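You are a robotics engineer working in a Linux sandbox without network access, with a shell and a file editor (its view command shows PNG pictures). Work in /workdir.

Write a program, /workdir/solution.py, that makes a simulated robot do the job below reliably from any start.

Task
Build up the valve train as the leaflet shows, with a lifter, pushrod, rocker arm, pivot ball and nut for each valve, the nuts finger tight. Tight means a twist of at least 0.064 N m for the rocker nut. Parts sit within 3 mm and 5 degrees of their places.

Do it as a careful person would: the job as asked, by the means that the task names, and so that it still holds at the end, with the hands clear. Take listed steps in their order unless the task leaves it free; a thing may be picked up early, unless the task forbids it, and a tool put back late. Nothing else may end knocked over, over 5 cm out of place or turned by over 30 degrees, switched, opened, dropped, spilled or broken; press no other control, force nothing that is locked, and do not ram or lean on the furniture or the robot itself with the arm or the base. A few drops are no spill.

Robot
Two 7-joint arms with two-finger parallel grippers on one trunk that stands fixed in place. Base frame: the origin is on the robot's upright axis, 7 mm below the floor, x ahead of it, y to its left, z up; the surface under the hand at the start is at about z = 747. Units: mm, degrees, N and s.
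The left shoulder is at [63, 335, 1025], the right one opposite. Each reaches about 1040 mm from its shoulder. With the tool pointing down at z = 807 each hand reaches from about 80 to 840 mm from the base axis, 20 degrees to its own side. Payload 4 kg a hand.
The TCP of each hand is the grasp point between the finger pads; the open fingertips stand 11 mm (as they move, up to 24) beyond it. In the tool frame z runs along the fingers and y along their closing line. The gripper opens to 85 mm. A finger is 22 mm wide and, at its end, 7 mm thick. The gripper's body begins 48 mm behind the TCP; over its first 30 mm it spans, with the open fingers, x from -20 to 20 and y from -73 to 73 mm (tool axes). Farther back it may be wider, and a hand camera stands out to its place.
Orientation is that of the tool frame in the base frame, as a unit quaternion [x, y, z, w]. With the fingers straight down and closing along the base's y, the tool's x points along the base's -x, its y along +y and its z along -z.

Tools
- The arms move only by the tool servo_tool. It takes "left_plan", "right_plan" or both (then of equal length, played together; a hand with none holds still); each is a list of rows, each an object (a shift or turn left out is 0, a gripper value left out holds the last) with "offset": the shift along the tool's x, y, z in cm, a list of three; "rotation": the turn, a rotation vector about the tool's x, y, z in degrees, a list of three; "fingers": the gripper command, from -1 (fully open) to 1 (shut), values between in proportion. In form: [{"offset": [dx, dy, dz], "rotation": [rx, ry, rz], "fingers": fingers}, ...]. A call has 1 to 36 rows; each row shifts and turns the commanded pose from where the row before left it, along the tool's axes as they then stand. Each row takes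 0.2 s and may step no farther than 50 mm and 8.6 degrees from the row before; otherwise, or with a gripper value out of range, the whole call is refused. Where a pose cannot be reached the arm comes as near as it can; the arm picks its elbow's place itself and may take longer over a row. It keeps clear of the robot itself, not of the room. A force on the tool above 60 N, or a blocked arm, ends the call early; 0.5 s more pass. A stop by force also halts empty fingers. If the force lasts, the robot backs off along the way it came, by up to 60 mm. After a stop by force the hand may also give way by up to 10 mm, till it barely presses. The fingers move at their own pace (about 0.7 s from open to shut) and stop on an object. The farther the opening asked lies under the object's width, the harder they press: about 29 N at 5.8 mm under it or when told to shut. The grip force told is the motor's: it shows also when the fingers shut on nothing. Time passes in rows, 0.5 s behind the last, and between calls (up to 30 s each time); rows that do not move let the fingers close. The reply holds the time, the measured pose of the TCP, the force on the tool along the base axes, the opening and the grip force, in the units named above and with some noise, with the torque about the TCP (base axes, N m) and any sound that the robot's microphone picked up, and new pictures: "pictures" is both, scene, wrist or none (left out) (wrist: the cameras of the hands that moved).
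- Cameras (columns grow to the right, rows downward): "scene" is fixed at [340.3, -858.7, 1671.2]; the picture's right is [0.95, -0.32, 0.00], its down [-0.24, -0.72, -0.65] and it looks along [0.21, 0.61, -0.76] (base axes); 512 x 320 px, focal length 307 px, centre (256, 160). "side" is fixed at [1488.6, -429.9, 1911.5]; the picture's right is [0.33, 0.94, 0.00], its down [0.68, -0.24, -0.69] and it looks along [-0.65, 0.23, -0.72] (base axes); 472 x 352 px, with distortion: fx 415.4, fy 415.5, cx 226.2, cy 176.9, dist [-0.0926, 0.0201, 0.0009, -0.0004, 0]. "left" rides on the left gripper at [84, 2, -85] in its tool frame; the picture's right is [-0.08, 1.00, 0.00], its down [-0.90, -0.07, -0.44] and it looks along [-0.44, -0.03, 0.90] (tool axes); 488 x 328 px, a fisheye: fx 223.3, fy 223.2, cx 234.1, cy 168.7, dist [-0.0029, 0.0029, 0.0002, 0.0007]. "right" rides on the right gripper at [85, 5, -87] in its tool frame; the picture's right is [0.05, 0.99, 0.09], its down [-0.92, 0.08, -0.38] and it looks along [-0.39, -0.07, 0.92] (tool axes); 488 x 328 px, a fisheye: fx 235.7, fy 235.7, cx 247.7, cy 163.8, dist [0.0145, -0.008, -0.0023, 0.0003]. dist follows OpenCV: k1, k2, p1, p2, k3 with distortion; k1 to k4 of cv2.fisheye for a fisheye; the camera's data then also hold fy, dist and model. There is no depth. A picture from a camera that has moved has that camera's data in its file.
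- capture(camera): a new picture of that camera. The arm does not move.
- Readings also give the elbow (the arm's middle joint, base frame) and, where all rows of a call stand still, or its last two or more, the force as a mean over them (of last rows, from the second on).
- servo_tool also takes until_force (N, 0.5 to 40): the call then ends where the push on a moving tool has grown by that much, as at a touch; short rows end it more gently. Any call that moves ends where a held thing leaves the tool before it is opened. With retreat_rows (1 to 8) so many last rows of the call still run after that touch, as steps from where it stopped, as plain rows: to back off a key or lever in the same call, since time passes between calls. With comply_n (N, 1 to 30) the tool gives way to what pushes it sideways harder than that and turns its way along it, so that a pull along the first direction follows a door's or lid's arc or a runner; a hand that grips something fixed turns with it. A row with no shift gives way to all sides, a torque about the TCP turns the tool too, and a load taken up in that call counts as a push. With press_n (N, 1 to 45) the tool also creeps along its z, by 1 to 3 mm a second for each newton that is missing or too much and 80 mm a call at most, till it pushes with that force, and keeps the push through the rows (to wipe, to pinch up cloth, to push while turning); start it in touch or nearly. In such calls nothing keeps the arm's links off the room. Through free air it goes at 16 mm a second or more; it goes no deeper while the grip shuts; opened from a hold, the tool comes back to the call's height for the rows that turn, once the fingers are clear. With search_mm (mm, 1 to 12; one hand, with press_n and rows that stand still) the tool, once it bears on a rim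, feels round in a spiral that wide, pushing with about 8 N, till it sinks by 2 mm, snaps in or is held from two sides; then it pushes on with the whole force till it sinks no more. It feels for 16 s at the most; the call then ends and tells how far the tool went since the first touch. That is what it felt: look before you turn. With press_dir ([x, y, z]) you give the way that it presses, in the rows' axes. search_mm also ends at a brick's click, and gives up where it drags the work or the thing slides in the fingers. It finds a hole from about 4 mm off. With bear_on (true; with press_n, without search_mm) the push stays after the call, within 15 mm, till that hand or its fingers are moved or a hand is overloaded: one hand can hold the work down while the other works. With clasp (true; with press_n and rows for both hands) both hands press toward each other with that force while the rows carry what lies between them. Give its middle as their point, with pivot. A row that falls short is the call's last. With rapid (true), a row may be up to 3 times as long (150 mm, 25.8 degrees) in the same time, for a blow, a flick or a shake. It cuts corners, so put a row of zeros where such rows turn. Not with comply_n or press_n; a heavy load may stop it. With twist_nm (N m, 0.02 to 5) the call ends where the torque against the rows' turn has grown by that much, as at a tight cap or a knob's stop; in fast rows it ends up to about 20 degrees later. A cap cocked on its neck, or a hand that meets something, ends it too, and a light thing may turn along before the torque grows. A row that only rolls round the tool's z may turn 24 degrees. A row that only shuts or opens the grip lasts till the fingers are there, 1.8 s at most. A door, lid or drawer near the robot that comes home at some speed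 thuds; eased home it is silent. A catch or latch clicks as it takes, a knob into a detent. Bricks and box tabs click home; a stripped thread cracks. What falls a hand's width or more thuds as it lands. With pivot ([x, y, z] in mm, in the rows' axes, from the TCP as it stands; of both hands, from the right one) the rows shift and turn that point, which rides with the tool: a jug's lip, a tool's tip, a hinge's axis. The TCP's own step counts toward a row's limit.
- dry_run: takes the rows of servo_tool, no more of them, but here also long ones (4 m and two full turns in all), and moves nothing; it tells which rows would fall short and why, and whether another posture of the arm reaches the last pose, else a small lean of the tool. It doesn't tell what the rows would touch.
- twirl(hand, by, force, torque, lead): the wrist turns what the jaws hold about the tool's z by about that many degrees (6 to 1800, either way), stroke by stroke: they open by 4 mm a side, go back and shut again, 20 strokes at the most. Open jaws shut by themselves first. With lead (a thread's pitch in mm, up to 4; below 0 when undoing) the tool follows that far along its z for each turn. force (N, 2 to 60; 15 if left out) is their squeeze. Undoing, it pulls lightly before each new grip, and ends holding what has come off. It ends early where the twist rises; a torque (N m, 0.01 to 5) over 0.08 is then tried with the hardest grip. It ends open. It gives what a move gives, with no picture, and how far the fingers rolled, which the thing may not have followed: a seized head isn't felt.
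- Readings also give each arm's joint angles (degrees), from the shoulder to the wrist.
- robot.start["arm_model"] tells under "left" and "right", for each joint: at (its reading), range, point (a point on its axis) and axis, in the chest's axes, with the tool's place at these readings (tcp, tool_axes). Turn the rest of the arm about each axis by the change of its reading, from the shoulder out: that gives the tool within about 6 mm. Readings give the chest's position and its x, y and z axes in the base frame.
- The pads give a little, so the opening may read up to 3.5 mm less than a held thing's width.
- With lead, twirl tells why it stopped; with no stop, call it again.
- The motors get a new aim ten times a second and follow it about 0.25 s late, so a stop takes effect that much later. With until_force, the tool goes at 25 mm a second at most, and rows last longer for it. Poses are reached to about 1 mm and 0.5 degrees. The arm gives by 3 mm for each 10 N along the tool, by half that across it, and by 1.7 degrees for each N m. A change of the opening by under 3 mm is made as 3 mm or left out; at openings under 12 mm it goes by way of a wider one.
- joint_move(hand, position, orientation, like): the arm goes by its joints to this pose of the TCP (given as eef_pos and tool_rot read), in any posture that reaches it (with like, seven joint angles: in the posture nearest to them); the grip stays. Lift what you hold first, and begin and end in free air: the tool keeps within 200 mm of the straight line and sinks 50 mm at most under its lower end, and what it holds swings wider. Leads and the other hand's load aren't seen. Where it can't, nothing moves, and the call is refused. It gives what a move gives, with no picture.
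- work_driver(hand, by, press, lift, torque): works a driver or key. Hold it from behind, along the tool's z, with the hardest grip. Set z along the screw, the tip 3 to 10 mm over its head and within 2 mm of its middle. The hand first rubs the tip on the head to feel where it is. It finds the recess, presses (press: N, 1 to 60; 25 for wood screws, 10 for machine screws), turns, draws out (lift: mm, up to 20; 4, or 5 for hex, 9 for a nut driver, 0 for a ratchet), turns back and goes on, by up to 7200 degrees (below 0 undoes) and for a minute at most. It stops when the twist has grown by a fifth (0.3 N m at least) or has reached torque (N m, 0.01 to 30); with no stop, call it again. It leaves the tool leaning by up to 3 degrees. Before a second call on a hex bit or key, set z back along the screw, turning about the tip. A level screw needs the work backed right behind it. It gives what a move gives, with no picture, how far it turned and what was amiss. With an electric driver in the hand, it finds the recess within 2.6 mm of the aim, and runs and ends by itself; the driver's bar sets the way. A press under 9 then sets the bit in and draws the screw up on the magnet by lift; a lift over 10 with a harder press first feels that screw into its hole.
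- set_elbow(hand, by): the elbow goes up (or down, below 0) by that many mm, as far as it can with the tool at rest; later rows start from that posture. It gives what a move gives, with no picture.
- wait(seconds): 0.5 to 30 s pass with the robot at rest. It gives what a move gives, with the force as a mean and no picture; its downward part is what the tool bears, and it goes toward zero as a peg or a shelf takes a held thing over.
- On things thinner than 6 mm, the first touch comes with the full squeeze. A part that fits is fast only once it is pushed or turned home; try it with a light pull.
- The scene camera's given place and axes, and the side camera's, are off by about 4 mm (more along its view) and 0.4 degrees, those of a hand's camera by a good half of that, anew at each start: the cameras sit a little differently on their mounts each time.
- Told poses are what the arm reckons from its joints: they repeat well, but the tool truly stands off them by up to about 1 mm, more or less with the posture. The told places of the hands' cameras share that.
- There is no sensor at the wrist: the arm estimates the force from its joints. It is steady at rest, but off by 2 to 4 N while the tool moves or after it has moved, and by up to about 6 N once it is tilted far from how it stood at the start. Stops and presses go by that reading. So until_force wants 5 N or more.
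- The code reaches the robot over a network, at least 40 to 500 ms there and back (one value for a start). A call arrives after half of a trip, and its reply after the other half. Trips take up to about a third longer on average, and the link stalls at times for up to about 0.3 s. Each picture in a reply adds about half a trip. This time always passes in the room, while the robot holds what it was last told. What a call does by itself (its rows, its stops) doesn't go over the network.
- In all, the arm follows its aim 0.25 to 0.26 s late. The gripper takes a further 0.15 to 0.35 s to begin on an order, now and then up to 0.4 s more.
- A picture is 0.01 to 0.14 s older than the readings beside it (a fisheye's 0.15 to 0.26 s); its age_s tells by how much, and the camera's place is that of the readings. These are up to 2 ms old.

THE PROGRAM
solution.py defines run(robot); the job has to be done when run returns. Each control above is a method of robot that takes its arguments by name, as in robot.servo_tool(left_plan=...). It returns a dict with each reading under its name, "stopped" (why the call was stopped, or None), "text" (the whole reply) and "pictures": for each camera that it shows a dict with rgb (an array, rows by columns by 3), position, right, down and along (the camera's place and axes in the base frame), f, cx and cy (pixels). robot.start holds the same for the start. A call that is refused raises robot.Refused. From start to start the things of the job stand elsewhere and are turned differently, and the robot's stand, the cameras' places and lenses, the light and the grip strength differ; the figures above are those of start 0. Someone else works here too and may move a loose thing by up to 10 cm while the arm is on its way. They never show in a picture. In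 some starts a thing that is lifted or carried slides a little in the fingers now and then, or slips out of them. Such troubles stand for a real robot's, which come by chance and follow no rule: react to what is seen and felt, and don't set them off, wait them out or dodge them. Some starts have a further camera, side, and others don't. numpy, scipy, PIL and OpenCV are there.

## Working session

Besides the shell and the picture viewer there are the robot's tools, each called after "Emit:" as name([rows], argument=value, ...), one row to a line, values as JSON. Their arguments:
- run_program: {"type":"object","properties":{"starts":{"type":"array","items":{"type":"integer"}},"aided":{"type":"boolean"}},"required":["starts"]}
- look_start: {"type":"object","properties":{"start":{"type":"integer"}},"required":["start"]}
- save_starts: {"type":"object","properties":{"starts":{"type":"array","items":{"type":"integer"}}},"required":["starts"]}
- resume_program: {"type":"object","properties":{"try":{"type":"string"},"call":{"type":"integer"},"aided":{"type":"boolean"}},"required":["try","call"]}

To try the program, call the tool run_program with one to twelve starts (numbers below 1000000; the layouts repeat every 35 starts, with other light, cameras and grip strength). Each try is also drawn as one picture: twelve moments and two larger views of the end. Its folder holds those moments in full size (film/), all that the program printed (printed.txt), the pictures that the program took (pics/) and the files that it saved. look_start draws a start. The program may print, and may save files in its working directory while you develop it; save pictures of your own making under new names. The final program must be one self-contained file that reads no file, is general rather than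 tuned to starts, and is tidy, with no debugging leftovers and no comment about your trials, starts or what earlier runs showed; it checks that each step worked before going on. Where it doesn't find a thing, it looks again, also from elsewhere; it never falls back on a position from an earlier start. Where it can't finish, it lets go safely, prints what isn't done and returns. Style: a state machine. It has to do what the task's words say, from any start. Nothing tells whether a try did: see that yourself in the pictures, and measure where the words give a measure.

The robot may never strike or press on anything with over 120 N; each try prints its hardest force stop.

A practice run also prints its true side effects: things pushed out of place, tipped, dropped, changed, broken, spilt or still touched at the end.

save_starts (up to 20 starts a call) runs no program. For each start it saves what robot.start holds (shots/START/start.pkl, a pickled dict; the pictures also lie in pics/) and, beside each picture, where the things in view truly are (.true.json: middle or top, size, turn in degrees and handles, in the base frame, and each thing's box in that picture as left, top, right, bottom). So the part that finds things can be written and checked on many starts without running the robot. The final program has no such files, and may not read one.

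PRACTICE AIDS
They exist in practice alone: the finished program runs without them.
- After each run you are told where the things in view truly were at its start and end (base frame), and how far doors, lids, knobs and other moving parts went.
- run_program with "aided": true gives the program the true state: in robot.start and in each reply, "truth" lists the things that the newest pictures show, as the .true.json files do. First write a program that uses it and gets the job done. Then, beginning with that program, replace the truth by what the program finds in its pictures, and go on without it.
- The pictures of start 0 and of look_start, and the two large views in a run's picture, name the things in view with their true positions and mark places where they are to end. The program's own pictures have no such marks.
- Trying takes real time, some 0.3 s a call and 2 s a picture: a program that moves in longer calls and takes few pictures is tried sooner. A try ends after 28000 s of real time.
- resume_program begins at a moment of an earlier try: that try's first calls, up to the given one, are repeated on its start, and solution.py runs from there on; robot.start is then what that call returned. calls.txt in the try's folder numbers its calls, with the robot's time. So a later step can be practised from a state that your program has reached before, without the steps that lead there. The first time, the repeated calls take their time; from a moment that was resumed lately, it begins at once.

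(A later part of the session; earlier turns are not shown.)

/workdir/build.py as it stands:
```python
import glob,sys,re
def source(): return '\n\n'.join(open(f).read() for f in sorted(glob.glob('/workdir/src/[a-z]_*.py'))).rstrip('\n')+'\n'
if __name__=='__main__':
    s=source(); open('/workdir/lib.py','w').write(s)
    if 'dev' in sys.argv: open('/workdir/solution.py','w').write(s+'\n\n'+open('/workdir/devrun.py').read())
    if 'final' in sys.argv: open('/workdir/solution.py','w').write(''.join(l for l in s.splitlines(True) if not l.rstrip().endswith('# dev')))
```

```bash
cd /workdir && cat dv.py ed.py; cat tt.py; cat layouts.txt | cut -c1-220
```

```text
"""dev helpers"""
import pickle,glob,json,time,sys,os
import build; open('/workdir/lib.py','w').write(build.source()+open('/workdir/devrun.py').read())
from lib import *
import lib
from mont import mont
np.set_printoptions(precision=2,suppress=True,linewidth=190)
def start(i): return pickle.load(open(f'/workdir/shots/{i}/start.pkl','rb'))
def draw(view,items,s=2,g=.7,centre=None,half=None,size=None):
    im=view.rgb[...,::-1]; o=np.zeros(2)
    im=im*(0.6+0.4*view.clear[...,None]).astype(np.float32)
    if centre is not None:
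        c=np.round(view.project(np.array(centre,float))); o=c-half; s=size/(2*half)
        im=cv2.warpAffine(im,np.array([[1,0,-o[0]],[0,1,-o[1]]]),(2*half,2*half))
    im=cv2.resize(im,None,fx=s,fy=s,interpolation=cv2.INTER_CUBIC); im=(255*(np.clip(im,0,255)/255.)**g).astype(np.uint8).copy()
    for k,it in enumerate(items):
        shape,pose=it[:2]; col=it[2] if len(it)>2 else (0,255,0)
        p=shape.outline(apply(inverse(pose),view.pose[:3,3]))[0] if hasattr(shape,'outline') else shape
        for uv in view.project(apply(pose,p)):
            q=(uv-o+.5)*s-.5
            if np.abs(q).max()<1e4: cv2.circle(im,(int(round(q[0])),int(round(q[1]))),1,col,-1)
    return im
def label(im,t): cv2.putText(im,str(t),(3,14),0,.45,(0,0,0),3); cv2.putText(im,str(t),(3,14),0,.45,(0,255,255),1); return im
def truth(i):
    seen={}
    for f in glob.glob(f'/workdir/shots/{i}/pics/*.true.json'):
        d=json.load(open(f)); d=d if isinstance(d,list) else d.get('things',d)
        for t in d: seen[(t['name'],tuple(t['centre']))]=t
    return list(seen.values())
import devlog
def tool_pose(d,h):
    T=shift(d[h+'_eef_pos']);T[:3,:3]=Rotation.from_quat(d[h+'_tool_rot']).as_matrix();return T
def load_views(path,n=None):
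    L=devlog.read(path+'/log.pkl'); M={h:Mount() for h in('left','right')}; V=[]; last={}
    for i,(name,a,r,_) in enumerate(L):
        last.update(r)
        for h,p in r.get('pictures',{}).items():
            if h in M and (n is None or len(V)<n):
                v=View(p,M[h],tool_pose(last,h)); v.side=h; v.call=i; v.gap=last[h+'_finger_gap']
                if i==0: M[h].correct(spot_pads([v]))
                mask_fingers(v,round(v.gap)); V.append(v)
    return L,M,V
SURV={int(p.split('start')[1]):p for p in sorted(glob.glob('/workdir/runs/01[2-5]_start*'))}
def survey(i):
    """calibrated survey views and engine"""
    f=f'/workdir/cache/s{i}.pkl'
    if not os.path.exists(f):
        L,M,V=load_views(SURV[i],18)
        E,sc=spot_engine(V[:2]+[View(L[0][2]['pictures']['scene'],Mount())],740)
        for h in M: M[h].correct(spot_pads([v for v in V if v.side==h]))
        for v in V: v.clear=v.lit.copy(); mask_fingers(v,85)
        E=calibrate(V,E,(10,8,6,4,3,2,2,1.5))
        pickle.dump((E,{h:M[h].error for h in M}),open(f,'wb'))
    E,err=pickle.load(open(f,'rb')); L,M,V=load_views(SURV[i],18)
    for h in M: M[h].correct(err[h])
    for v in V: v.clear=v.lit.copy(); mask_fingers(v,85)
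    return V,E
def scene(i):
    V,E=survey(i); tb=Table(V,E)
    for v in V: v.screens=tb.screens
    return V,tb
def nearest_truth(T,p):
    c=[t for t in T if p.kind.name in t['name']]
    if not c: return None,99
    t=min(c,key=lambda t:np.linalg.norm(p.centre-t['centre'])); return t,np.linalg.norm(p.centre-t['centre'])
def crop(V,p,size=128,k=0,mm=None,over=True,g=.8):
    vs=best_views(V,p.core+5*Z,k+1) or V; v=vs[-1]; mm=mm or p.kind.shape.high.max()*1.2+14
    return draw(v,[(p.kind.shape,p.pose)]*over,centre=p.centre,half=int(mm*230/np.linalg.norm(v.eye-p.centre)),size=size,g=g)
class FakeRobot:
    def __init__(s,d): s.start=d
def bench_of(i):
    V,tb=scene(i); b=Bench(tb.engine); b.table=tb
    P=[settled(tb,Part(KINDS[k],p,s)) for k,p,s in pickle.load(open(f'/workdir/cache/p{i}.pkl','rb'))]
    b.loose=[p for k in KINDS for p in [q for q in P if q.kind is k][:4] if p.score>.48]
    link=Link(FakeRobot(start(i))); return V,b,[Arm(link,s) for s in('left','right')]
def rp(x): return glob.glob('/workdir/runs/%03d_start%d'%tuple(map(int,x.split(':'))))[0]
def view_of(r):
    m=Mount(); m.correct(r['err']); m.wood=r['wood']; v=View(dict(r['pic'],rgb=cv2.imdecode(r['pic']['rgb'],1)),m,r['tool']); v.clear=cv2.imdecode(r['clear'],0); return v
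def sub(path,*pairs):
    path='/workdir/'+path; s=open(path).read()
    for a,b in zip(pairs[::2],pairs[1::2]):
        assert s.count(a)==1,(s.count(a),a)
        s=s.replace(a,b)
    open(path,'w').write(s)
def between(path,a,b,new):
    path='/workdir/'+path; s=open(path).read(); i=s.index(a); j=len(s) if b is None else s.index(b,i+1)
    open(path,'w').write(s[:i]+new+s[j:])
"""tt.py run:start name n0-n1 : changes of the truth"""
import sys,glob,devlog
p=glob.glob('/workdir/runs/%03d_start%d'%tuple(map(int,sys.argv[1].split(':'))))[0]; lo,hi=map(int,sys.argv[3].split('-')); seen=set()
for i,e in enumerate(devlog.read(p+'/log.pkl',0)):
    now=[(tuple(int(c) for c in t['centre']),int(t.get('tilt',0)),int(t['yaw'])) for t in e[2].get('truth',[]) if sys.argv[2] in t['name']]
    new=[t for t in now if t[:2] not in seen]; seen|={t[:2] for t in now}
    if new and lo<=i<=hi: print(i,*new,end=' | ')
print()
0 4 cams
   hydrauli [21, 21, 50] (613,186,782 y-143 t0) (486,-66,772 y-49 t0) (680,291,772 y44 t0) (546,312,772 y-84 t0)
   pivot ba [19, 19, 11] (438,-351,753 y163 t0) (481,-587,753 y-159 t0) (705,-620,753 y98 t0) (805,-181,753 y-176 t0)
   pressed  [26, 77, 18] (465,-449,757 y-131 t3) (425,-227,756 y-39 t0) (622,-608,756 y-109 t0) (835,-436,756 y-11 t0)
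   pushrod [8, 8, 139] (677,194,827 y-115 t1) (656,149,827 y-115 t1) (635,104,827 y-115 t1) (614,59,827 y-115 t1)
1 4 cams
   hydrauli [21, 21, 49] (359,43,763 y-109 t0) (588,-12,763 y50 t0) (562,260,763 y-176 t0) (532,192,763 y-70 t0)
   pivot ba [19, 19, 11] (552,-87,752 y-130 t0) (276,-375,744 y-15 t0) (344,-205,744 y-101 t0) (397,-235,752 y-158 t0)
   pressed  [26, 76, 18] (604,-505,748 y-163 t0) (458,-546,748 y-23 t0) (254,-227,748 y-169 t0) (471,-256,755 y81 t0)
   pushrod [8, 7, 137] (459,307,817 y-84 t1) (464,258,817 y-84 t1) (469,210,817 y-84 t1) (474,161,817 y-84 t1)
2 4 cams
   hydrauli [20, 20, 47] (467,201,764 y-45 t0) (387,320,755 y-12 t0) (634,195,755 y-101 t0) (426,-26,755 y-48 t0)
   pivot ba [18, 18, 10] (616,-234,739 y-58 t38) (538,-323,746 y-133 t0) (845,-345,736 y-40 t0) (804,-448,736 y-138 t0)
   pressed  [24, 72, 17] (627,37,747 y-86 t0) (632,-547,740 y-176 t0) (737,-93,740 y-168 t0) (675,-409,749 y1 t0)
   pushrod [8, 7, 132] (568,254,806 y-101 t1) (559,208,806 y-101 t1) (550,161,806 y-101 t1) (541,115,806 y-101 t1)
3 4 cams
   hydrauli [20, 20, 47] (372,99,765 y-160 t0) (467,-26,763 y-175 t0) (376,-39,755 y-36 t0) (675,-49,755 y39 t0)
   pivot ba [18, 18, 10] (332,-218,737 y-116 t0) (362,-156,737 y-58 t0) (477,-524,746 y-147 t0)
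   pressed  [24, 72, 17] (707,-284,740 y84 t0) (381,-276,740 y-22 t0) (420,-169,743 y13 t15) (333,-447,746 y108 t20)
   pushrod [7, 7, 131] (448,205,807 y-73 t1) (462,160,807 y-73 t1) (476,115,807 y-73 t1) (489,71,807 y-73 t1)
   rocker n [15, 17, 22] (609,-563,739 y124 t90)
4 4 cams
   hydrauli [22, 22, 51] (568,161,773 y117 t0) (517,231,773 y-21 t0) (281,-84,773 y-22 t0) (248,122,773 y11 t0)
   pivot ba [20, 20, 11] (355,-267,763 y-15 t0) (590,-143,753 y34 t0) (326,-146,753 y7 t0) (569,-403,763 y-3 t0)
   pressed  [27, 79, 19] (644,-316,756 y-38 t0) (362,-409,767 y-59 t0) (462,-507,756 y98 t0) (280,-318,756 y-101 t0)
   pushrod [8, 8, 144] (477,324,829 y-95 t1) (473,273,829 y-95 t1) (469,221,829 y-95 t1) (464,170,829 y-95 t1)
5 4 cams
   hydrauli [23, 23, 53] (586,396,757 y63 t0) (669,205,757 y31 t0) (397,-24,757 y29 t0) (398,125,757 y-14 t0)
   pivot ba [21, 21, 12] (680,-410,736 y164 t0) (492,-214,745 y179 t0) (399,-306,747 y-175 t0) (382,-358,747 y128 t0)
   pressed  [28, 82, 19] (498,-403,750 y-61 t0) (571,-415,750 y167 t0) (549,-574,740 y-136 t0) (414,-131,740 y-1 t0)
   pushrod [9, 8, 149] (547,300,815 y-82 t1) (554,247,815 y-82 t1) (562,194,815 y-82 t1) (570,141,815 y-82 t1)
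6 4 cams
   hydrauli [23, 23, 53] (574,667,765 y79 t0) (336,304,765 y-127 t0) (456,384,773 y76 t0) (296,656,765 y-95 t0)
   pivot ba [21, 21, 12] (543,83,744 y-83 t0) (356,-190,744 y84 t0) (688,264,744 y-90 t0) (675,190,744 y-130 t0)
   pressed  [28, 82, 19] (331,186,748 y-159 t0) (687,-26,748 y123 t0) (528,-199,748 y55 t0) (413,122,755 y-123 t19)
   pushrod [8, 8, 148] (502,633,823 y-82 t1) (509,581,823 y-82 t1) (515,528,823 y-82 t1) (522,476,823 y-82 t1)
7 4 cams
   hydrauli [23, 23, 53] (567,-16,785 y-132 t0) (493,-47,761 y-99 t90) (714,177,787 y-11 t0) (486,111,776 y50 t0)
   pivot ba [21, 21, 12] (402,-284,756 y-133 t0) (464,-411,766 y80 t0) (655,-466,766 y-74 t0) (477,-155,756 y-111 t0)
   pressed  [28, 82, 19] (815,-302,759 y-31 t0) (421,-474,765 y-134 t23) (500,-644,759 y-148 t0) (658,-565,770 y-175 t0)
   pushrod [8, 8, 148] (696,206,835 y-92 t1) (694,153,835 y-92 t1) (691,100,835 y-92 t1) (689,47,835 y-92 t1)
8 4 cams
   hydrauli [22, 22, 51] (573,188,758 y-48 t0) (354,-141,758 y93 t0) (311,-67,758 y5 t0) (303,-144,758 y-163 t0)
   pivot ba [20, 20, 11] (554,-456,749 y-6 t0) (291,-363,738 y-135 t0) (351,-652,738 y-119 t0)
   pressed  [27, 79, 18] (493,-372,752 y150 t0) (327,-577,742 y29 t0) (325,-444,743 y-105 t2) (641,-330,742 y5 t0)
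   pushrod [8, 8, 144] (489,178,815 y-76 t1) (491,126,815 y-78 t3) (515,79,815 y-76 t1) (528,29,815 y-76 t1)
   rocker n [16, 19, 25] (392,-122,741 y174 t90)
9 4 cams
   hydrauli [22, 22, 52] (544,417,768 y-90 t0) (362,209,779 y-81 t0) (260,254,768 y-92 t0) (553,300,768 y-113 t0)
   pivot ba [20, 20, 11] (461,-126,757 y135 t0) (627,-219,748 y33 t0) (327,-63,748 y18 t0) (240,-144,748 y83 t0)
   pressed  [27, 80, 19] (339,-133,752 y-48 t0) (344,56,755 y23 t15) (527,-141,760 y-82 t0) (383,-223,762 y-109 t0)
   pushrod [8, 8, 146] (467,357,826 y-90 t1) (467,305,826 y-90 t1) (467,253,826 y-90 t1) (466,201,826 y-90 t1)
10 4 cams
   hydrauli [20, 20, 47] (502,454,756 y89 t0) (674,148,756 y-113 t0) (657,377,756 y140 t0) (681,260,756 y122 t0)
   pivot ba [18, 18, 10] (742,-240,737 y14 t0) (536,-444,737 y-129 t0) (608,-351,747 y-4 t0)
   pressed  [24, 73, 17] (411,-421,740 y104 t0) (424,-21,740 y70 t0) (651,-464,740 y151 t0) (674,-307,750 y-108 t0)
   pushrod [8, 7, 132] (550,333,807 y-74 t1) (563,288,807 y-74 t1) (576,243,807 y-74 t1) (589,198,807 y-74 t1)
   rocker n [15, 17, 23] (483,-433,740 y-128 t90)
11 4 cams
   hydrauli [23, 23, 53] (339,330,769 y-140 t0) (557,255,769 y65 t0) (435,131,778 y-160 t0) (559,213,769 y-176 t0)
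   pivot ba [20, 20, 12] (556,-276,759 y-94 t0) (338,-311,759 y73 t0) (458,-177,752 y-9 t57) (393,-221,759 y-7 t0)
   pressed  [27, 81, 19] (632,-293,752 y-29 t0) (374,23,757 y172 t21) (363,-130,756 y49 t16) (287,-230,752 y-19 t0)
   pushrod [8, 8, 148] (509,363,827 y-95 t1) (505,311,827 y-95 t1) (500,258,827 y-95 t1) (496,206,827 y-95 t1)
12 4 cams
   hydrauli [21, 21, 50] (589,-219,775 y10 t0) (480,58,767 y-151 t0) (356,-126,767 y-56 t0) (630,-129,767 y66 t0)
   pivot ba [19, 19, 11] (391,-243,748 y-35 t0) (503,-584,758 y-162 t0) (419,-729,758 y-134 t0) (430,-631,758 y55 t0)
   pressed  [26, 77, 18] (681,-428,751 y177 t0) (712,-761,751 y-134 t0) (619,-599,761 y96 t0) (384,-606,752 y128 t6)
   pushrod [8, 8, 140] (562,-26,822 y-100 t1) (553,-75,822 y-100 t1) (545,-124,822 y-100 t1) (536,-174,822 y-100 t1)
13 4 cams
   hydrauli [22, 22, 52] (616,350,773 y-47 t0) (780,325,763 y-1 t0) (565,-17,763 y-89 t0) (522,68,763 y-24 t0)
   pivot ba [20, 20, 11] (544,-90,743 y7 t0) (500,-24,743 y89 t0) (689,-350,753 y-147 t0) (769,-405,746 y-115 t57)
   pressed  [27, 80, 19] (892,-217,746 y12 t0) (613,-244,757 y-172 t0) (645,-429,746 y131 t0) (702,-205,757 y1 t0)
   pushrod [8, 8, 146] (724,387,820 y-89 t1) (725,335,820 y-89 t1) (725,283,820 y-89 t1) (726,231,820 y-89 t1)
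14 4 cams
   hydrauli [23, 23, 54] (489,112,766 y-3 t0) (463,-128,766 y145 t0) (435,84,766 y140 t0) (609,21,775 y111 t0)
   pivot ba [21, 21, 12] (664,-248,754 y-48 t0) (813,-52,745 y-144 t0) (592,-325,756 y26 t0) (686,-604,745 y-17 t0)
   pressed  [28, 83, 19] (487,-260,749 y-60 t0) (489,-439,750 y125 t6) (536,-565,749 y-125 t0) (872,-323,749 y179 t0)
   pushrod [9, 8, 151] (709,246,826 y-105 t1) (695,194,826 y-105 t1) (682,142,826 y-105 t1) (668,90,826 y-105 t1)
15 4 cams
   hydrauli [20, 20, 48] (576,263,761 y-90 t0) (595,196,761 y-80 t0) (551,490,761 y-166 t0) (329,154,761 y-94 t0)
   pivot ba [18, 18, 10] (331,-154,742 y42 t0) (372,-61,742 y-55 t0) (481,-191,752 y-146 t0)
   pressed  [25, 73, 17] (623,144,746 y-82 t6) (306,-58,746 y-148 t0) (600,-425,746 y-167 t0) (309,-256,746 y23 t0)
   pushrod [8, 7, 133] (535,362,813 y-104 t1) (523,316,813 y-104 t1) (512,270,813 y-104 t1) (500,224,813 y-104 t1)
   rocker n [15, 18, 23] (382,34,745 y-109 t90)
16 4 cams
   hydrauli [22, 22, 51] (412,224,771 y-109 t0) (304,-111,771 y157 t0) (393,91,771 y31 t0) (646,-235,771 y98 t0)
   pivot ba [20, 20, 11] (446,-580,761 y33 t0) (404,-226,759 y-49 t0) (344,-454,751 y-35 t0) (455,-360,759 y-180 t0)
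   pressed  [27, 79, 19] (517,-419,765 y-119 t0) (327,-344,754 y-89 t0) (341,-686,754 y-75 t0) (584,-604,765 y39 t0)
   pushrod [8, 8, 144] (559,146,827 y-81 t1) (567,95,827 y-81 t1) (575,44,827 y-81 t1) (590,-13,827 y-141 t5)
17 4 cams
   hydrauli [23, 23, 53] (316,3,761 y59 t0) (472,281,771 y-126 t0) (519,231,761 y173 t0) (327,311,771 y-159 t0)
   pivot ba [21, 21, 12] (320,-53,740 y-141 t0) (476,-400,750 y-29 t0) (623,-85,740 y-38 t0) (318,-368,743 y135 t57)
   pressed  [28, 82, 19] (495,-194,752 y88 t0) (278,-232,743 y-168 t0) (290,-123,743 y-40 t0) (473,-510,743 y141 t0)
   pushrod [9, 8, 149] (445,296,819 y-91 t1) (444,243,819 y-91 t1) (443,189,819 y-91 t1) (441,136,819 y-91 t1)
18 4 cams
   hydrauli [23, 23, 53] (476,177,773 y152 t0) (316,315,773 y92 t0) (520,396,783 y88 t0) (546,173,773 y82 t0)
   pivot ba [21, 21, 12] (486,127,760 y150 t0) (401,47,756 y88 t90) (600,-274,762 y15 t0) (660,-460,752 y24 t0)
   pressed  [28, 82, 19] (418,-345,766 y45 t0) (475,-248,766 y-127 t0) (543,-177,766 y33 t0) (629,-326,766 y-82 t0)
   pushrod [8, 8, 148] (550,375,831 y-103 t1) (538,324,831 y-103 t1) (525,272,831 y-103 t1) (513,221,831 y-103 t1)
19 4 cams
   hydrauli [20, 20, 47] (397,119,771 y53 t0) (384,308,771 y134 t0) (699,95,771 y-19 t0) (405,414,771 y56 t0)
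   pivot ba [18, 18, 10] (324,69,753 y73 t0) (372,72,753 y-90 t0) (515,-63,753 y-175 t0) (559,-37,760 y-153 t0)
   pressed  [24, 72, 17] (541,-355,756 y68 t0) (322,-290,756 y-120 t0) (493,-144,766 y38 t0) (637,-240,756 y121 t0)
   pushrod [7, 7, 130] (572,470,822 y-84 t1) (577,424,822 y-84 t1) (582,378,822 y-84 t1) (587,331,822 y-84 t1)
20 4 cams
   hydrauli [21, 21, 49] (378,421,773 y-119 t0) (363,-27,773 y47 t0) (484,409,773 y-131 t0) (315,-151,773 y65 t0)
   pivot ba [19, 19, 11] (412,-258,764 y-153 t0) (293,-301,754 y-154 t0) (514,-200,762 y-45 t0) (528,-397,764 y-169 t0)
   pressed  [25, 75, 17] (314,-224,758 y-31 t0) (309,-495,758 y139 t0) (658,-204,758 y61 t0) (451,-504,758 y-66 t0)
   pushrod [8, 7, 136] (476,307,826 y-72 t1) (492,260,826 y-72 t1) (507,214,826 y-72 t1) (522,168,826 y-72 t1)
21 4 cams
   hydrauli [22, 22, 50] (495,-3,780 y-177 t0) (568,165,771 y-131 t0) (629,-117,771 y-168 t0) (558,105,771 y4 t0)
   pivot ba [20, 20, 11] (673,-442,752 y-176 t0) (398,-13,760 y-57 t0) (308,-163,752 y127 t0) (333,-284,752 y-152 t0)
   pressed  [26, 78, 18] (299,-487,765 y84 t0) (480,-301,763 y124 t0) (477,-589,755 y-112 t0) (315,-562,765 y-28 t0)
   pushrod [8, 8, 141] (396,219,827 y-94 t1) (392,168,827 y-94 t1) (389,118,827 y-94 t1) (385,68,827 y-94 t1)
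22 4 cams
   hydrauli [21, 21, 48] (567,39,770 y121 t0) (612,180,770 y175 t0) (494,250,770 y12 t0) (640,22,770 y22 t0)
   pivot ba [19, 19, 11] (435,-530,751 y178 t0) (351,-205,751 y128 t0) (516,-307,759 y1 t0) (384,-376,751 y167 t0)
   pressed  [25, 74, 17] (761,-533,754 y153 t0) (812,-411,754 y-79 t0) (421,-196,754 y10 t0) (578,-352,764 y-50 t0)
   pushrod [8, 7, 134] (471,180,823 y-93 t1) (468,132,823 y-93 t1) (466,84,823 y-93 t1) (464,36,823 y-93 t1)
23 4 cams
   hydrauli [21, 21, 48] (687,170,755 y100 t0) (540,106,765 y-92 t0) (499,-12,755 y82 t0) (435,68,755 y176 t0)
   pivot ba [19, 19, 11] (402,-453,736 y-83 t0) (445,-363,736 y21 t0) (574,-661,736 y158 t0) (650,-680,736 y-6 t0)
   pressed  [25, 74, 17] (738,-334,740 y7 t0) (718,-430,740 y100 t0) (519,-365,746 y-51 t19) (753,-547,740 y6 t0)
   pushrod [8, 7, 134] (645,115,808 y-80 t1) (653,68,808 y-80 t1) (661,21,808 y-80 t1) (670,-26,808 y-80 t1)
24 4 cams
   hydrauli [21, 21, 49] (342,0,764 y-172 t0) (413,183,764 y179 t0) (581,22,773 y46 t0) (331,67,764 y-108 t0)
   pivot ba [19, 19, 11] (294,-288,745 y-12 t0) (375,-309,745 y110 t0) (364,-228,745 y-161 t0) (697,-597,745 y-134 t0)
   pressed  [25, 75, 18] (685,-374,748 y61 t0) (550,-326,756 y-71 t0) (322,-382,748 y113 t0) (336,-597,748 y7 t0)
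   pushrod [8, 7, 136] (605,152,817 y-87 t1) (608,104,817 y-87 t1) (611,55,817 y-87 t1) (614,7,817 y-87 t1)
25 4 cams
   hydrauli [21, 21, 49] (273,149,766 y159 t0) (336,170,766 y82 t0) (626,336,766 y149 t0) (546,255,766 y-64 t0)
   pivot ba [19, 19, 11] (358,-179,757 y111 t0) (589,-133,747 y38 t0) (385,-91,755 y-143 t0) (351,-125,757 y-36 t0)
   pressed  [26, 76, 18] (650,-58,751 y-50 t0) (286,-247,751 y-159 t0) (366,-443,751 y150 t0) (524,-321,761 y162 t0)
   pushrod [8, 7, 137] (506,386,820 y-105 t1) (494,339,820 y-105 t1) (481,291,820 y-105 t1) (469,244,820 y-105 t1)
26 4 cams
   hydrauli [21, 21, 50] (480,431,762 y-51 t0) (661,451,762 y-58 t0) (515,370,762 y-79 t0) (656,290,762 y-155 t0)
   pivot ba [19, 19, 11] (391,-317,753 y48 t0) (411,-74,743 y-143 t0) (634,-79,751 y177 t0) (514,-134,751 y-10 t0)
   pressed  [26, 76, 18] (432,-2,747 y-55 t0) (705,-358,747 y-3 t0) (748,-159,747 y169 t0) (528,-308,757 y112 t0)
   pushrod [8, 8, 139] (555,319,817 y-89 t1) (556,269,817 y-89 t1) (557,219,817 y-89 t1) (559,170,817 y-89 t1)
27 4 cams
   hydrauli [20, 20, 46] (546,298,768 y-101 t0) (310,433,768 y51 t0) (319,254,768 y-165 t0) (534,248,768 y102 t0)
   pivot ba [18, 18, 10] (270,97,750 y85 t0) (339,-146,750 y-82 t0) (286,-346,750 y111 t0) (351,-343,759 y-128 t0)
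   pressed  [24, 71, 17] (618,-94,753 y-133 t0) (374,-450,753 y-32 t0) (479,-447,753 y12 t0) (435,-165,762 y41 t14)
   pushrod [7, 7, 129] (480,325,819 y-95 t1) (475,279,819 y-95 t1) (471,233,819 y-95 t1) (467,187,819 y-95 t1)
28 4 cams
   hydrauli [23, 23, 54] (593,131,761 y8 t0) (600,43,761 y-64 t0) (446,-50,770 y-10 t0) (291,151,761 y-107 t0)
   pivot ba [21, 21, 12] (392,-364,751 y-154 t0) (601,-503,744 y92 t90) (414,-468,751 y107 t0) (440,-645,740 y-25 t0)
   pressed  [28, 83, 19] (620,-357,745 y-126 t5) (662,-471,744 y-50 t0) (329,-478,745 y-79 t4) (367,-516,755 y-91 t0)
   pushrod [9, 8, 151] (484,205,821 y-78 t1) (496,153,821 y-78 t1) (507,100,821 y-78 t1) (519,47,821 y-78 t1)
29 4 cams
   hydrauli [21, 21, 49] (545,321,765 y-159 t0) (354,67,755 y141 t0) (429,61,763 y157 t0) (420,236,755 y4 t0)
   pivot ba [19, 19, 11] (360,11,736 y122 t0) (358,-459,746 y172 t0) (584,-154,744 y-16 t0) (478,-423,746 y73 t0)
   pressed  [25, 75, 18] (439,-261,746 y-176 t14) (441,-521,740 y33 t0) (547,-454,750 y-36 t0) (283,-402,740 y148 t0)
   pushrod [8, 7, 137] (622,244,809 y-132 t1) (589,208,809 y-132 t1) (556,171,809 y-132 t1) (523,135,809 y-132 t1)
30 4 cams
   hydrauli [21, 21, 49] (580,223,774 y104 t0) (398,124,774 y-177 t0) (579,49,782 y-164 t0) (595,388,774 y-46 t0)
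   pivot ba [19, 19, 11] (449,-124,755 y-178 t0) (739,-349,755 y99 t0) (522,-354,765 y111 t0) (435,-271,755 y152 t0)
   pressed  [26, 76, 18] (628,-256,768 y-127 t0) (510,-555,759 y-157 t0) (774,-410,759 y-51 t0) (602,-432,768 y55 t0)
   pushrod [8, 8, 138] (496,255,829 y-71 t1) (512,208,829 y-71 t1) (529,161,829 y-71 t1) (545,115,829 y-71 t1)
31 4 cams
   hydrauli [22, 22, 51] (587,144,762 y-76 t0) (653,198,762 y14 t0) (404,-112,762 y-92 t0) (382,267,773 y-145 t0)
   pivot ba [20, 20, 11] (340,-117,743 y81 t0) (593,-296,743 y5 t0) (624,-522,743 y-131 t0) (743,-259,743 y-2 t0)
   pressed  [27, 79, 18] (396,-561,746 y105 t0) (405,-334,756 y50 t0) (455,-269,755 y-69 t5) (582,-457,756 y-116 t0)
   pushrod [8, 8, 143] (499,278,818 y-90 t1) (499,227,818 y-90 t1) (500,176,818 y-90 t1) (500,125,818 y-90 t1)
32 4 cams
   hydrauli [22, 22, 50] (502,148,781 y-106 t0) (664,42,773 y109 t0) (284,-34,773 y107 t0) (408,435,773 y-120 t0)
   pivot ba [20, 20, 11] (375,-30,754 y-41 t0) (558,-434,754 y-96 t0) (469,-179,757 y3 t57) (559,-153,754 y167 t0)
   pressed  [26, 78, 18] (598,36,762 y-163 t20) (696,-282,757 y14 t0) (371,-446,757 y-75 t0) (467,-231,767 y-59 t0)
   pushrod [8, 8, 141] (575,348,829 y-98 t1) (568,298,829 y-98 t1) (561,248,829 y-98 t1) (554,198,829 y-98 t1)
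33 4 cams
   hydrauli [21, 21, 49] (367,2,769 y-139 t0) (464,89,776 y20 t0) (456,297,778 y-65 t0) (339,175,769 y129 t0)
   pivot ba [19, 19, 11] (309,-308,750 y-8 t0) (416,-450,750 y134 t0) (442,-235,759 y-137 t0) (685,-343,750 y25 t0)
   pressed  [25, 75, 18] (647,-55,753 y-176 t0) (632,-269,753 y131 t0) (335,-173,753 y171 t0) (702,-160,753 y97 t0)
   pushrod [8, 7, 136] (602,319,822 y-124 t1) (575,278,822 y-124 t1) (547,238,822 y-124 t1) (520,198,822 y-124 t1)
34 4 cams
   hydrauli [23, 23, 54] (439,33,771 y-160 t0) (614,226,763 y-86 t0) (424,378,763 y64 t0) (547,240,774 y-35 t0)
   pivot ba [21, 21, 12] (569,-70,750 y8 t0) (300,-150,742 y-125 t0) (315,-231,742 y83 t0)
   pressed  [28, 83, 19] (378,5,751 y170 t23) (498,-464,756 y-160 t0) (641,-223,746 y-28 t0) (251,-458,746 y177 t0)
   pushrod [9, 8, 151] (514,280,822 y-155 t5) (521,219,822 y-93 t1) (508,165,822 y-103 t7) (515,111,822 y-93 t1)
   rocker n [17, 20, 26] (564,-350,744 y-55 t90)
35 4 cams
   hydrauli [21, 21, 50] (613,186,782 y-143 t0) (486,-66,772 y-49 t0) (681,291,772 y44 t0) (546,312,772 y-84 t0)
   pivot ba [19, 19, 11] (438,-352,753 y163 t0) (481,-587,753 y-159 t0) (705,-620,753 y98 t0)
   pressed  [26, 77, 18] (465,-450,757 y-131 t3) (425,-227,756 y-39 t0) (622,-609,756 y-109 t0) (835,-436,756 y-11 t0)
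   pushrod [8, 8, 139] (677,194,827 y-115 t1) (656,149,827 y-115 t1) (635,104,827 y-115 t1) (614,59,827 y-115 t1)
   rocker n [16, 18, 24] (605,-348,765 y-137 t90)
```

```bash
cd /workdir && cp -r src src_bak2 && sed -n 1,22p src/a_geometry.py && grep -n "^def \|^class " src/a_geometry.py src/c_vision.py | cut -d: -f3- | tr '\n' ';' && sed -n '/^def agreement/,/^def spot_pads/p;/^def spot_engine/,$p' src/c_vision.py | head -90
```

```text
"""Builds up a four-valve train: lifters, pushrods, rocker arms, pivot balls and nuts.

Units are mm and degrees. A pose is a 4 x 4 matrix in the robot's base frame; the pose of a
thing also carries the common scale of the engine and its parts, which the cameras measure.
"""
import contextlib
import enum
import functools
import heapq
import itertools
from dataclasses import dataclass, replace

import cv2
import numpy as np
from scipy import ndimage
from scipy.spatial import ConvexHull
from scipy.spatial.transform import Rotation

# ---------------------------------------------------------------------------- geometry

X, Y, Z = np.eye(3)

def unit(v):;def shift(*offset):;def turn(vector):;def scaled(scale):;def scale_of(pose):;def rigid(pose):;def inverse(pose):;def apply(pose, points):;def turn_about(point, vector):;def frame(origin, y_axis, z_axis):;def rotation_between(a, b):;def angle_between(a, b):;def heading(vector):;def bearing(degrees):;def spins(count):;def polygon(x, y, z, radius, corners):;def box(xs, ys, zs):;def grid(xs, ys):;def post(x, y, radius, zs, corners=12):;def slab(profile, ys):;def line(a, b, spacing, radius=0.0):;def chain(points, spacing, closed=False):;def ring(x, y, z, radius, count):;def flanks(x, y, radius, zs, spacing):;def rectangle(xs, ys, z, spacing):;class Shape:;def distance_from(shape, pose, points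, exact_within=np.inf):;def ramp(values, none, full):;class Mount:;class View:;def match_edges(view, shape, placing, reach):;def align(sights, values, leeway, reaches, expected=0.0):;def spot_engine(views, table_z):;def mask_fingers(view, gap):;def spot_pads(views):;def calibrate(views, engine, reaches):;def agreement(views, shape, pose):;def spot_engine(views, table_z):
    """The rough pose of the engine: where its colours fit the pictures best."""
    points, colours = engine_colours()
    usual = np.log(colours + 20.0)

    def scores(pose, offsets):
        total = np.zeros(len(offsets))
        for view in views:
            shown = ~ENGINE.hides(points, apply(inverse(pose), view.pose[:3, 3]))
            found, clear = view.sample(view.project(apply(pose, points[shown]) + offsets[:, None]))
            share = clear[..., None] / (clear.sum(1)[:, None, None] + 1e-6)
            a, b = (c - (c * share).sum(1, keepdims=True) for c in (np.log(found + 20), usual[shown][None]))
            a, b = (c - 0.6 * c.mean(2, keepdims=True) for c in (a, b))
            spread = np.sqrt((a * a * share).sum((1, 2)) * (b * b * share).sum((1, 2))) + 0.01
            total += clear.mean(1) * (a * b * share).sum((1, 2)) / spread
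        return total

    def best(poses, offsets):
        rated = [(scores(pose, offsets), pose) for pose in poses]
        values, pose = max(rated, key=lambda pair: pair[0].max())
        return shift(offsets[values.argmax()]) @ pose, values.max()

    cells = [shift(x, y, table_z) @ turn(yaw * Z)
             for x in range(350, 851, 150) for y in range(-600, 601, 150) for yaw in range(-45, 46, 15)]
    pose, _ = best(cells, box(range(-60, 66, 25), range(-60, 66, 25), (0,)))
    close = [pose @ turn(yaw * Z) @ scaled(scale) for yaw in range(-12, 13, 3) for scale in (0.93, 1, 1.07)]
    return best(close, box(range(-20, 21, 5), range(-20, 21, 5), (-10, 0, 10)))


def mask_fingers(view, gap):
    """Marks the pixels that the hand's own fingers cover."""
    placing, view.clear = inverse(view.pose) @ view.tool, view.lit.copy()
    for part in (*finger_links(gap), PALM):
        hull = part[:, None, :3] + (part[:, None, 3:] + 0.5) * box((-1, 1), (-1, 1), (-1, 1))
        pixels = view.lens(apply(placing, hull.reshape(-1, 3)))
        cv2.fillConvexPoly(view.clear, cv2.convexHull(pixels.round().astype(np.int32)), 0)


def spot_pads(views):
    """Roughly how a hand camera is shifted, from where its open fingers show."""
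    light = box((11,), (-46.4, 46.4), range(-24, 7, 3))
    dark = np.vstack([box((-7, 0, 7), (-42.5, 42.5), range(-22, 8, 5)), box((11,), (-47, -45, 45, 47), (-31,))])
    shifts = box(range(-9, 10), range(-9, 10), range(-12, 13, 2))
    score = 0
    for view in views:
        placing, shade = inverse(view.told) @ view.tool, np.log(view.rgb.mean(2) + 10)
        a, b = (view.sample(view.lens(apply(placing, p) - shifts[:, None]), shade)[0] for p in (light, dark))
        score = score + a.mean(1) - b.mean(1) - 2 * a.std(1) - 2 * b.std(1)
    return np.concatenate([shifts[score.argmax()], np.zeros(3)])


def calibrate(views, engine, reaches):
    """Fits the engine's pose and scale together with the mounts of the hand cameras."""
    mounts = list(dict.fromkeys(view.mount for view in views))

    def place(values):
        for i, mount in enumerate(mounts):
            mount.correct(values[5 + 6 * i:11 + 6 * i])
        return shift(values[:3]) @ engine @ turn(values[3] * Z) @ scaled(1 + values[4] / 100)

    def sights(values):
        pose = place(values)
        cameras = [(view, inverse(view.pose)) for view in views]
        return ([(view, ENGINE, camera @ pose) for view, camera in cameras]
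                + [(view, OPEN_PADS, camera @ view.tool) for view, camera in cameras])

    values = np.concatenate([np.zeros(5), *(mount.error for mount in mounts)])
    return place(align(sights, values, [30, 30, 30, 10, 10] + len(mounts) * [3, 3, 4, 0.3, 0.3, 0.3], reaches))


def agreement(views, shape, pose):
def agreement(views, shape, pose):
    """The share of the shape's edges in view that lie on edges in the pictures."""
    """The share of the shape's edges in view that lie on edges in the pictures."""
    matches = [match_edges(view, shape, inverse(view.pose) @ pose, 2) for view in views]
    matches = [match_edges(view, shape, inverse(view.pose) @ pose, 2) for view in views]
    hits = sum(weight @ (np.abs(miss) < 0.8) for miss, weight, _ in matches)
    hits = sum(weight @ (np.abs(miss) < 0.8) for miss, weight, _ in matches)
    return hits / (sum(np.count_nonzero(weight) for _, weight, _ in matches) + 1)
    return hits / (sum(np.count_nonzero(weight) for _, weight, _ in matches) + 1)
```

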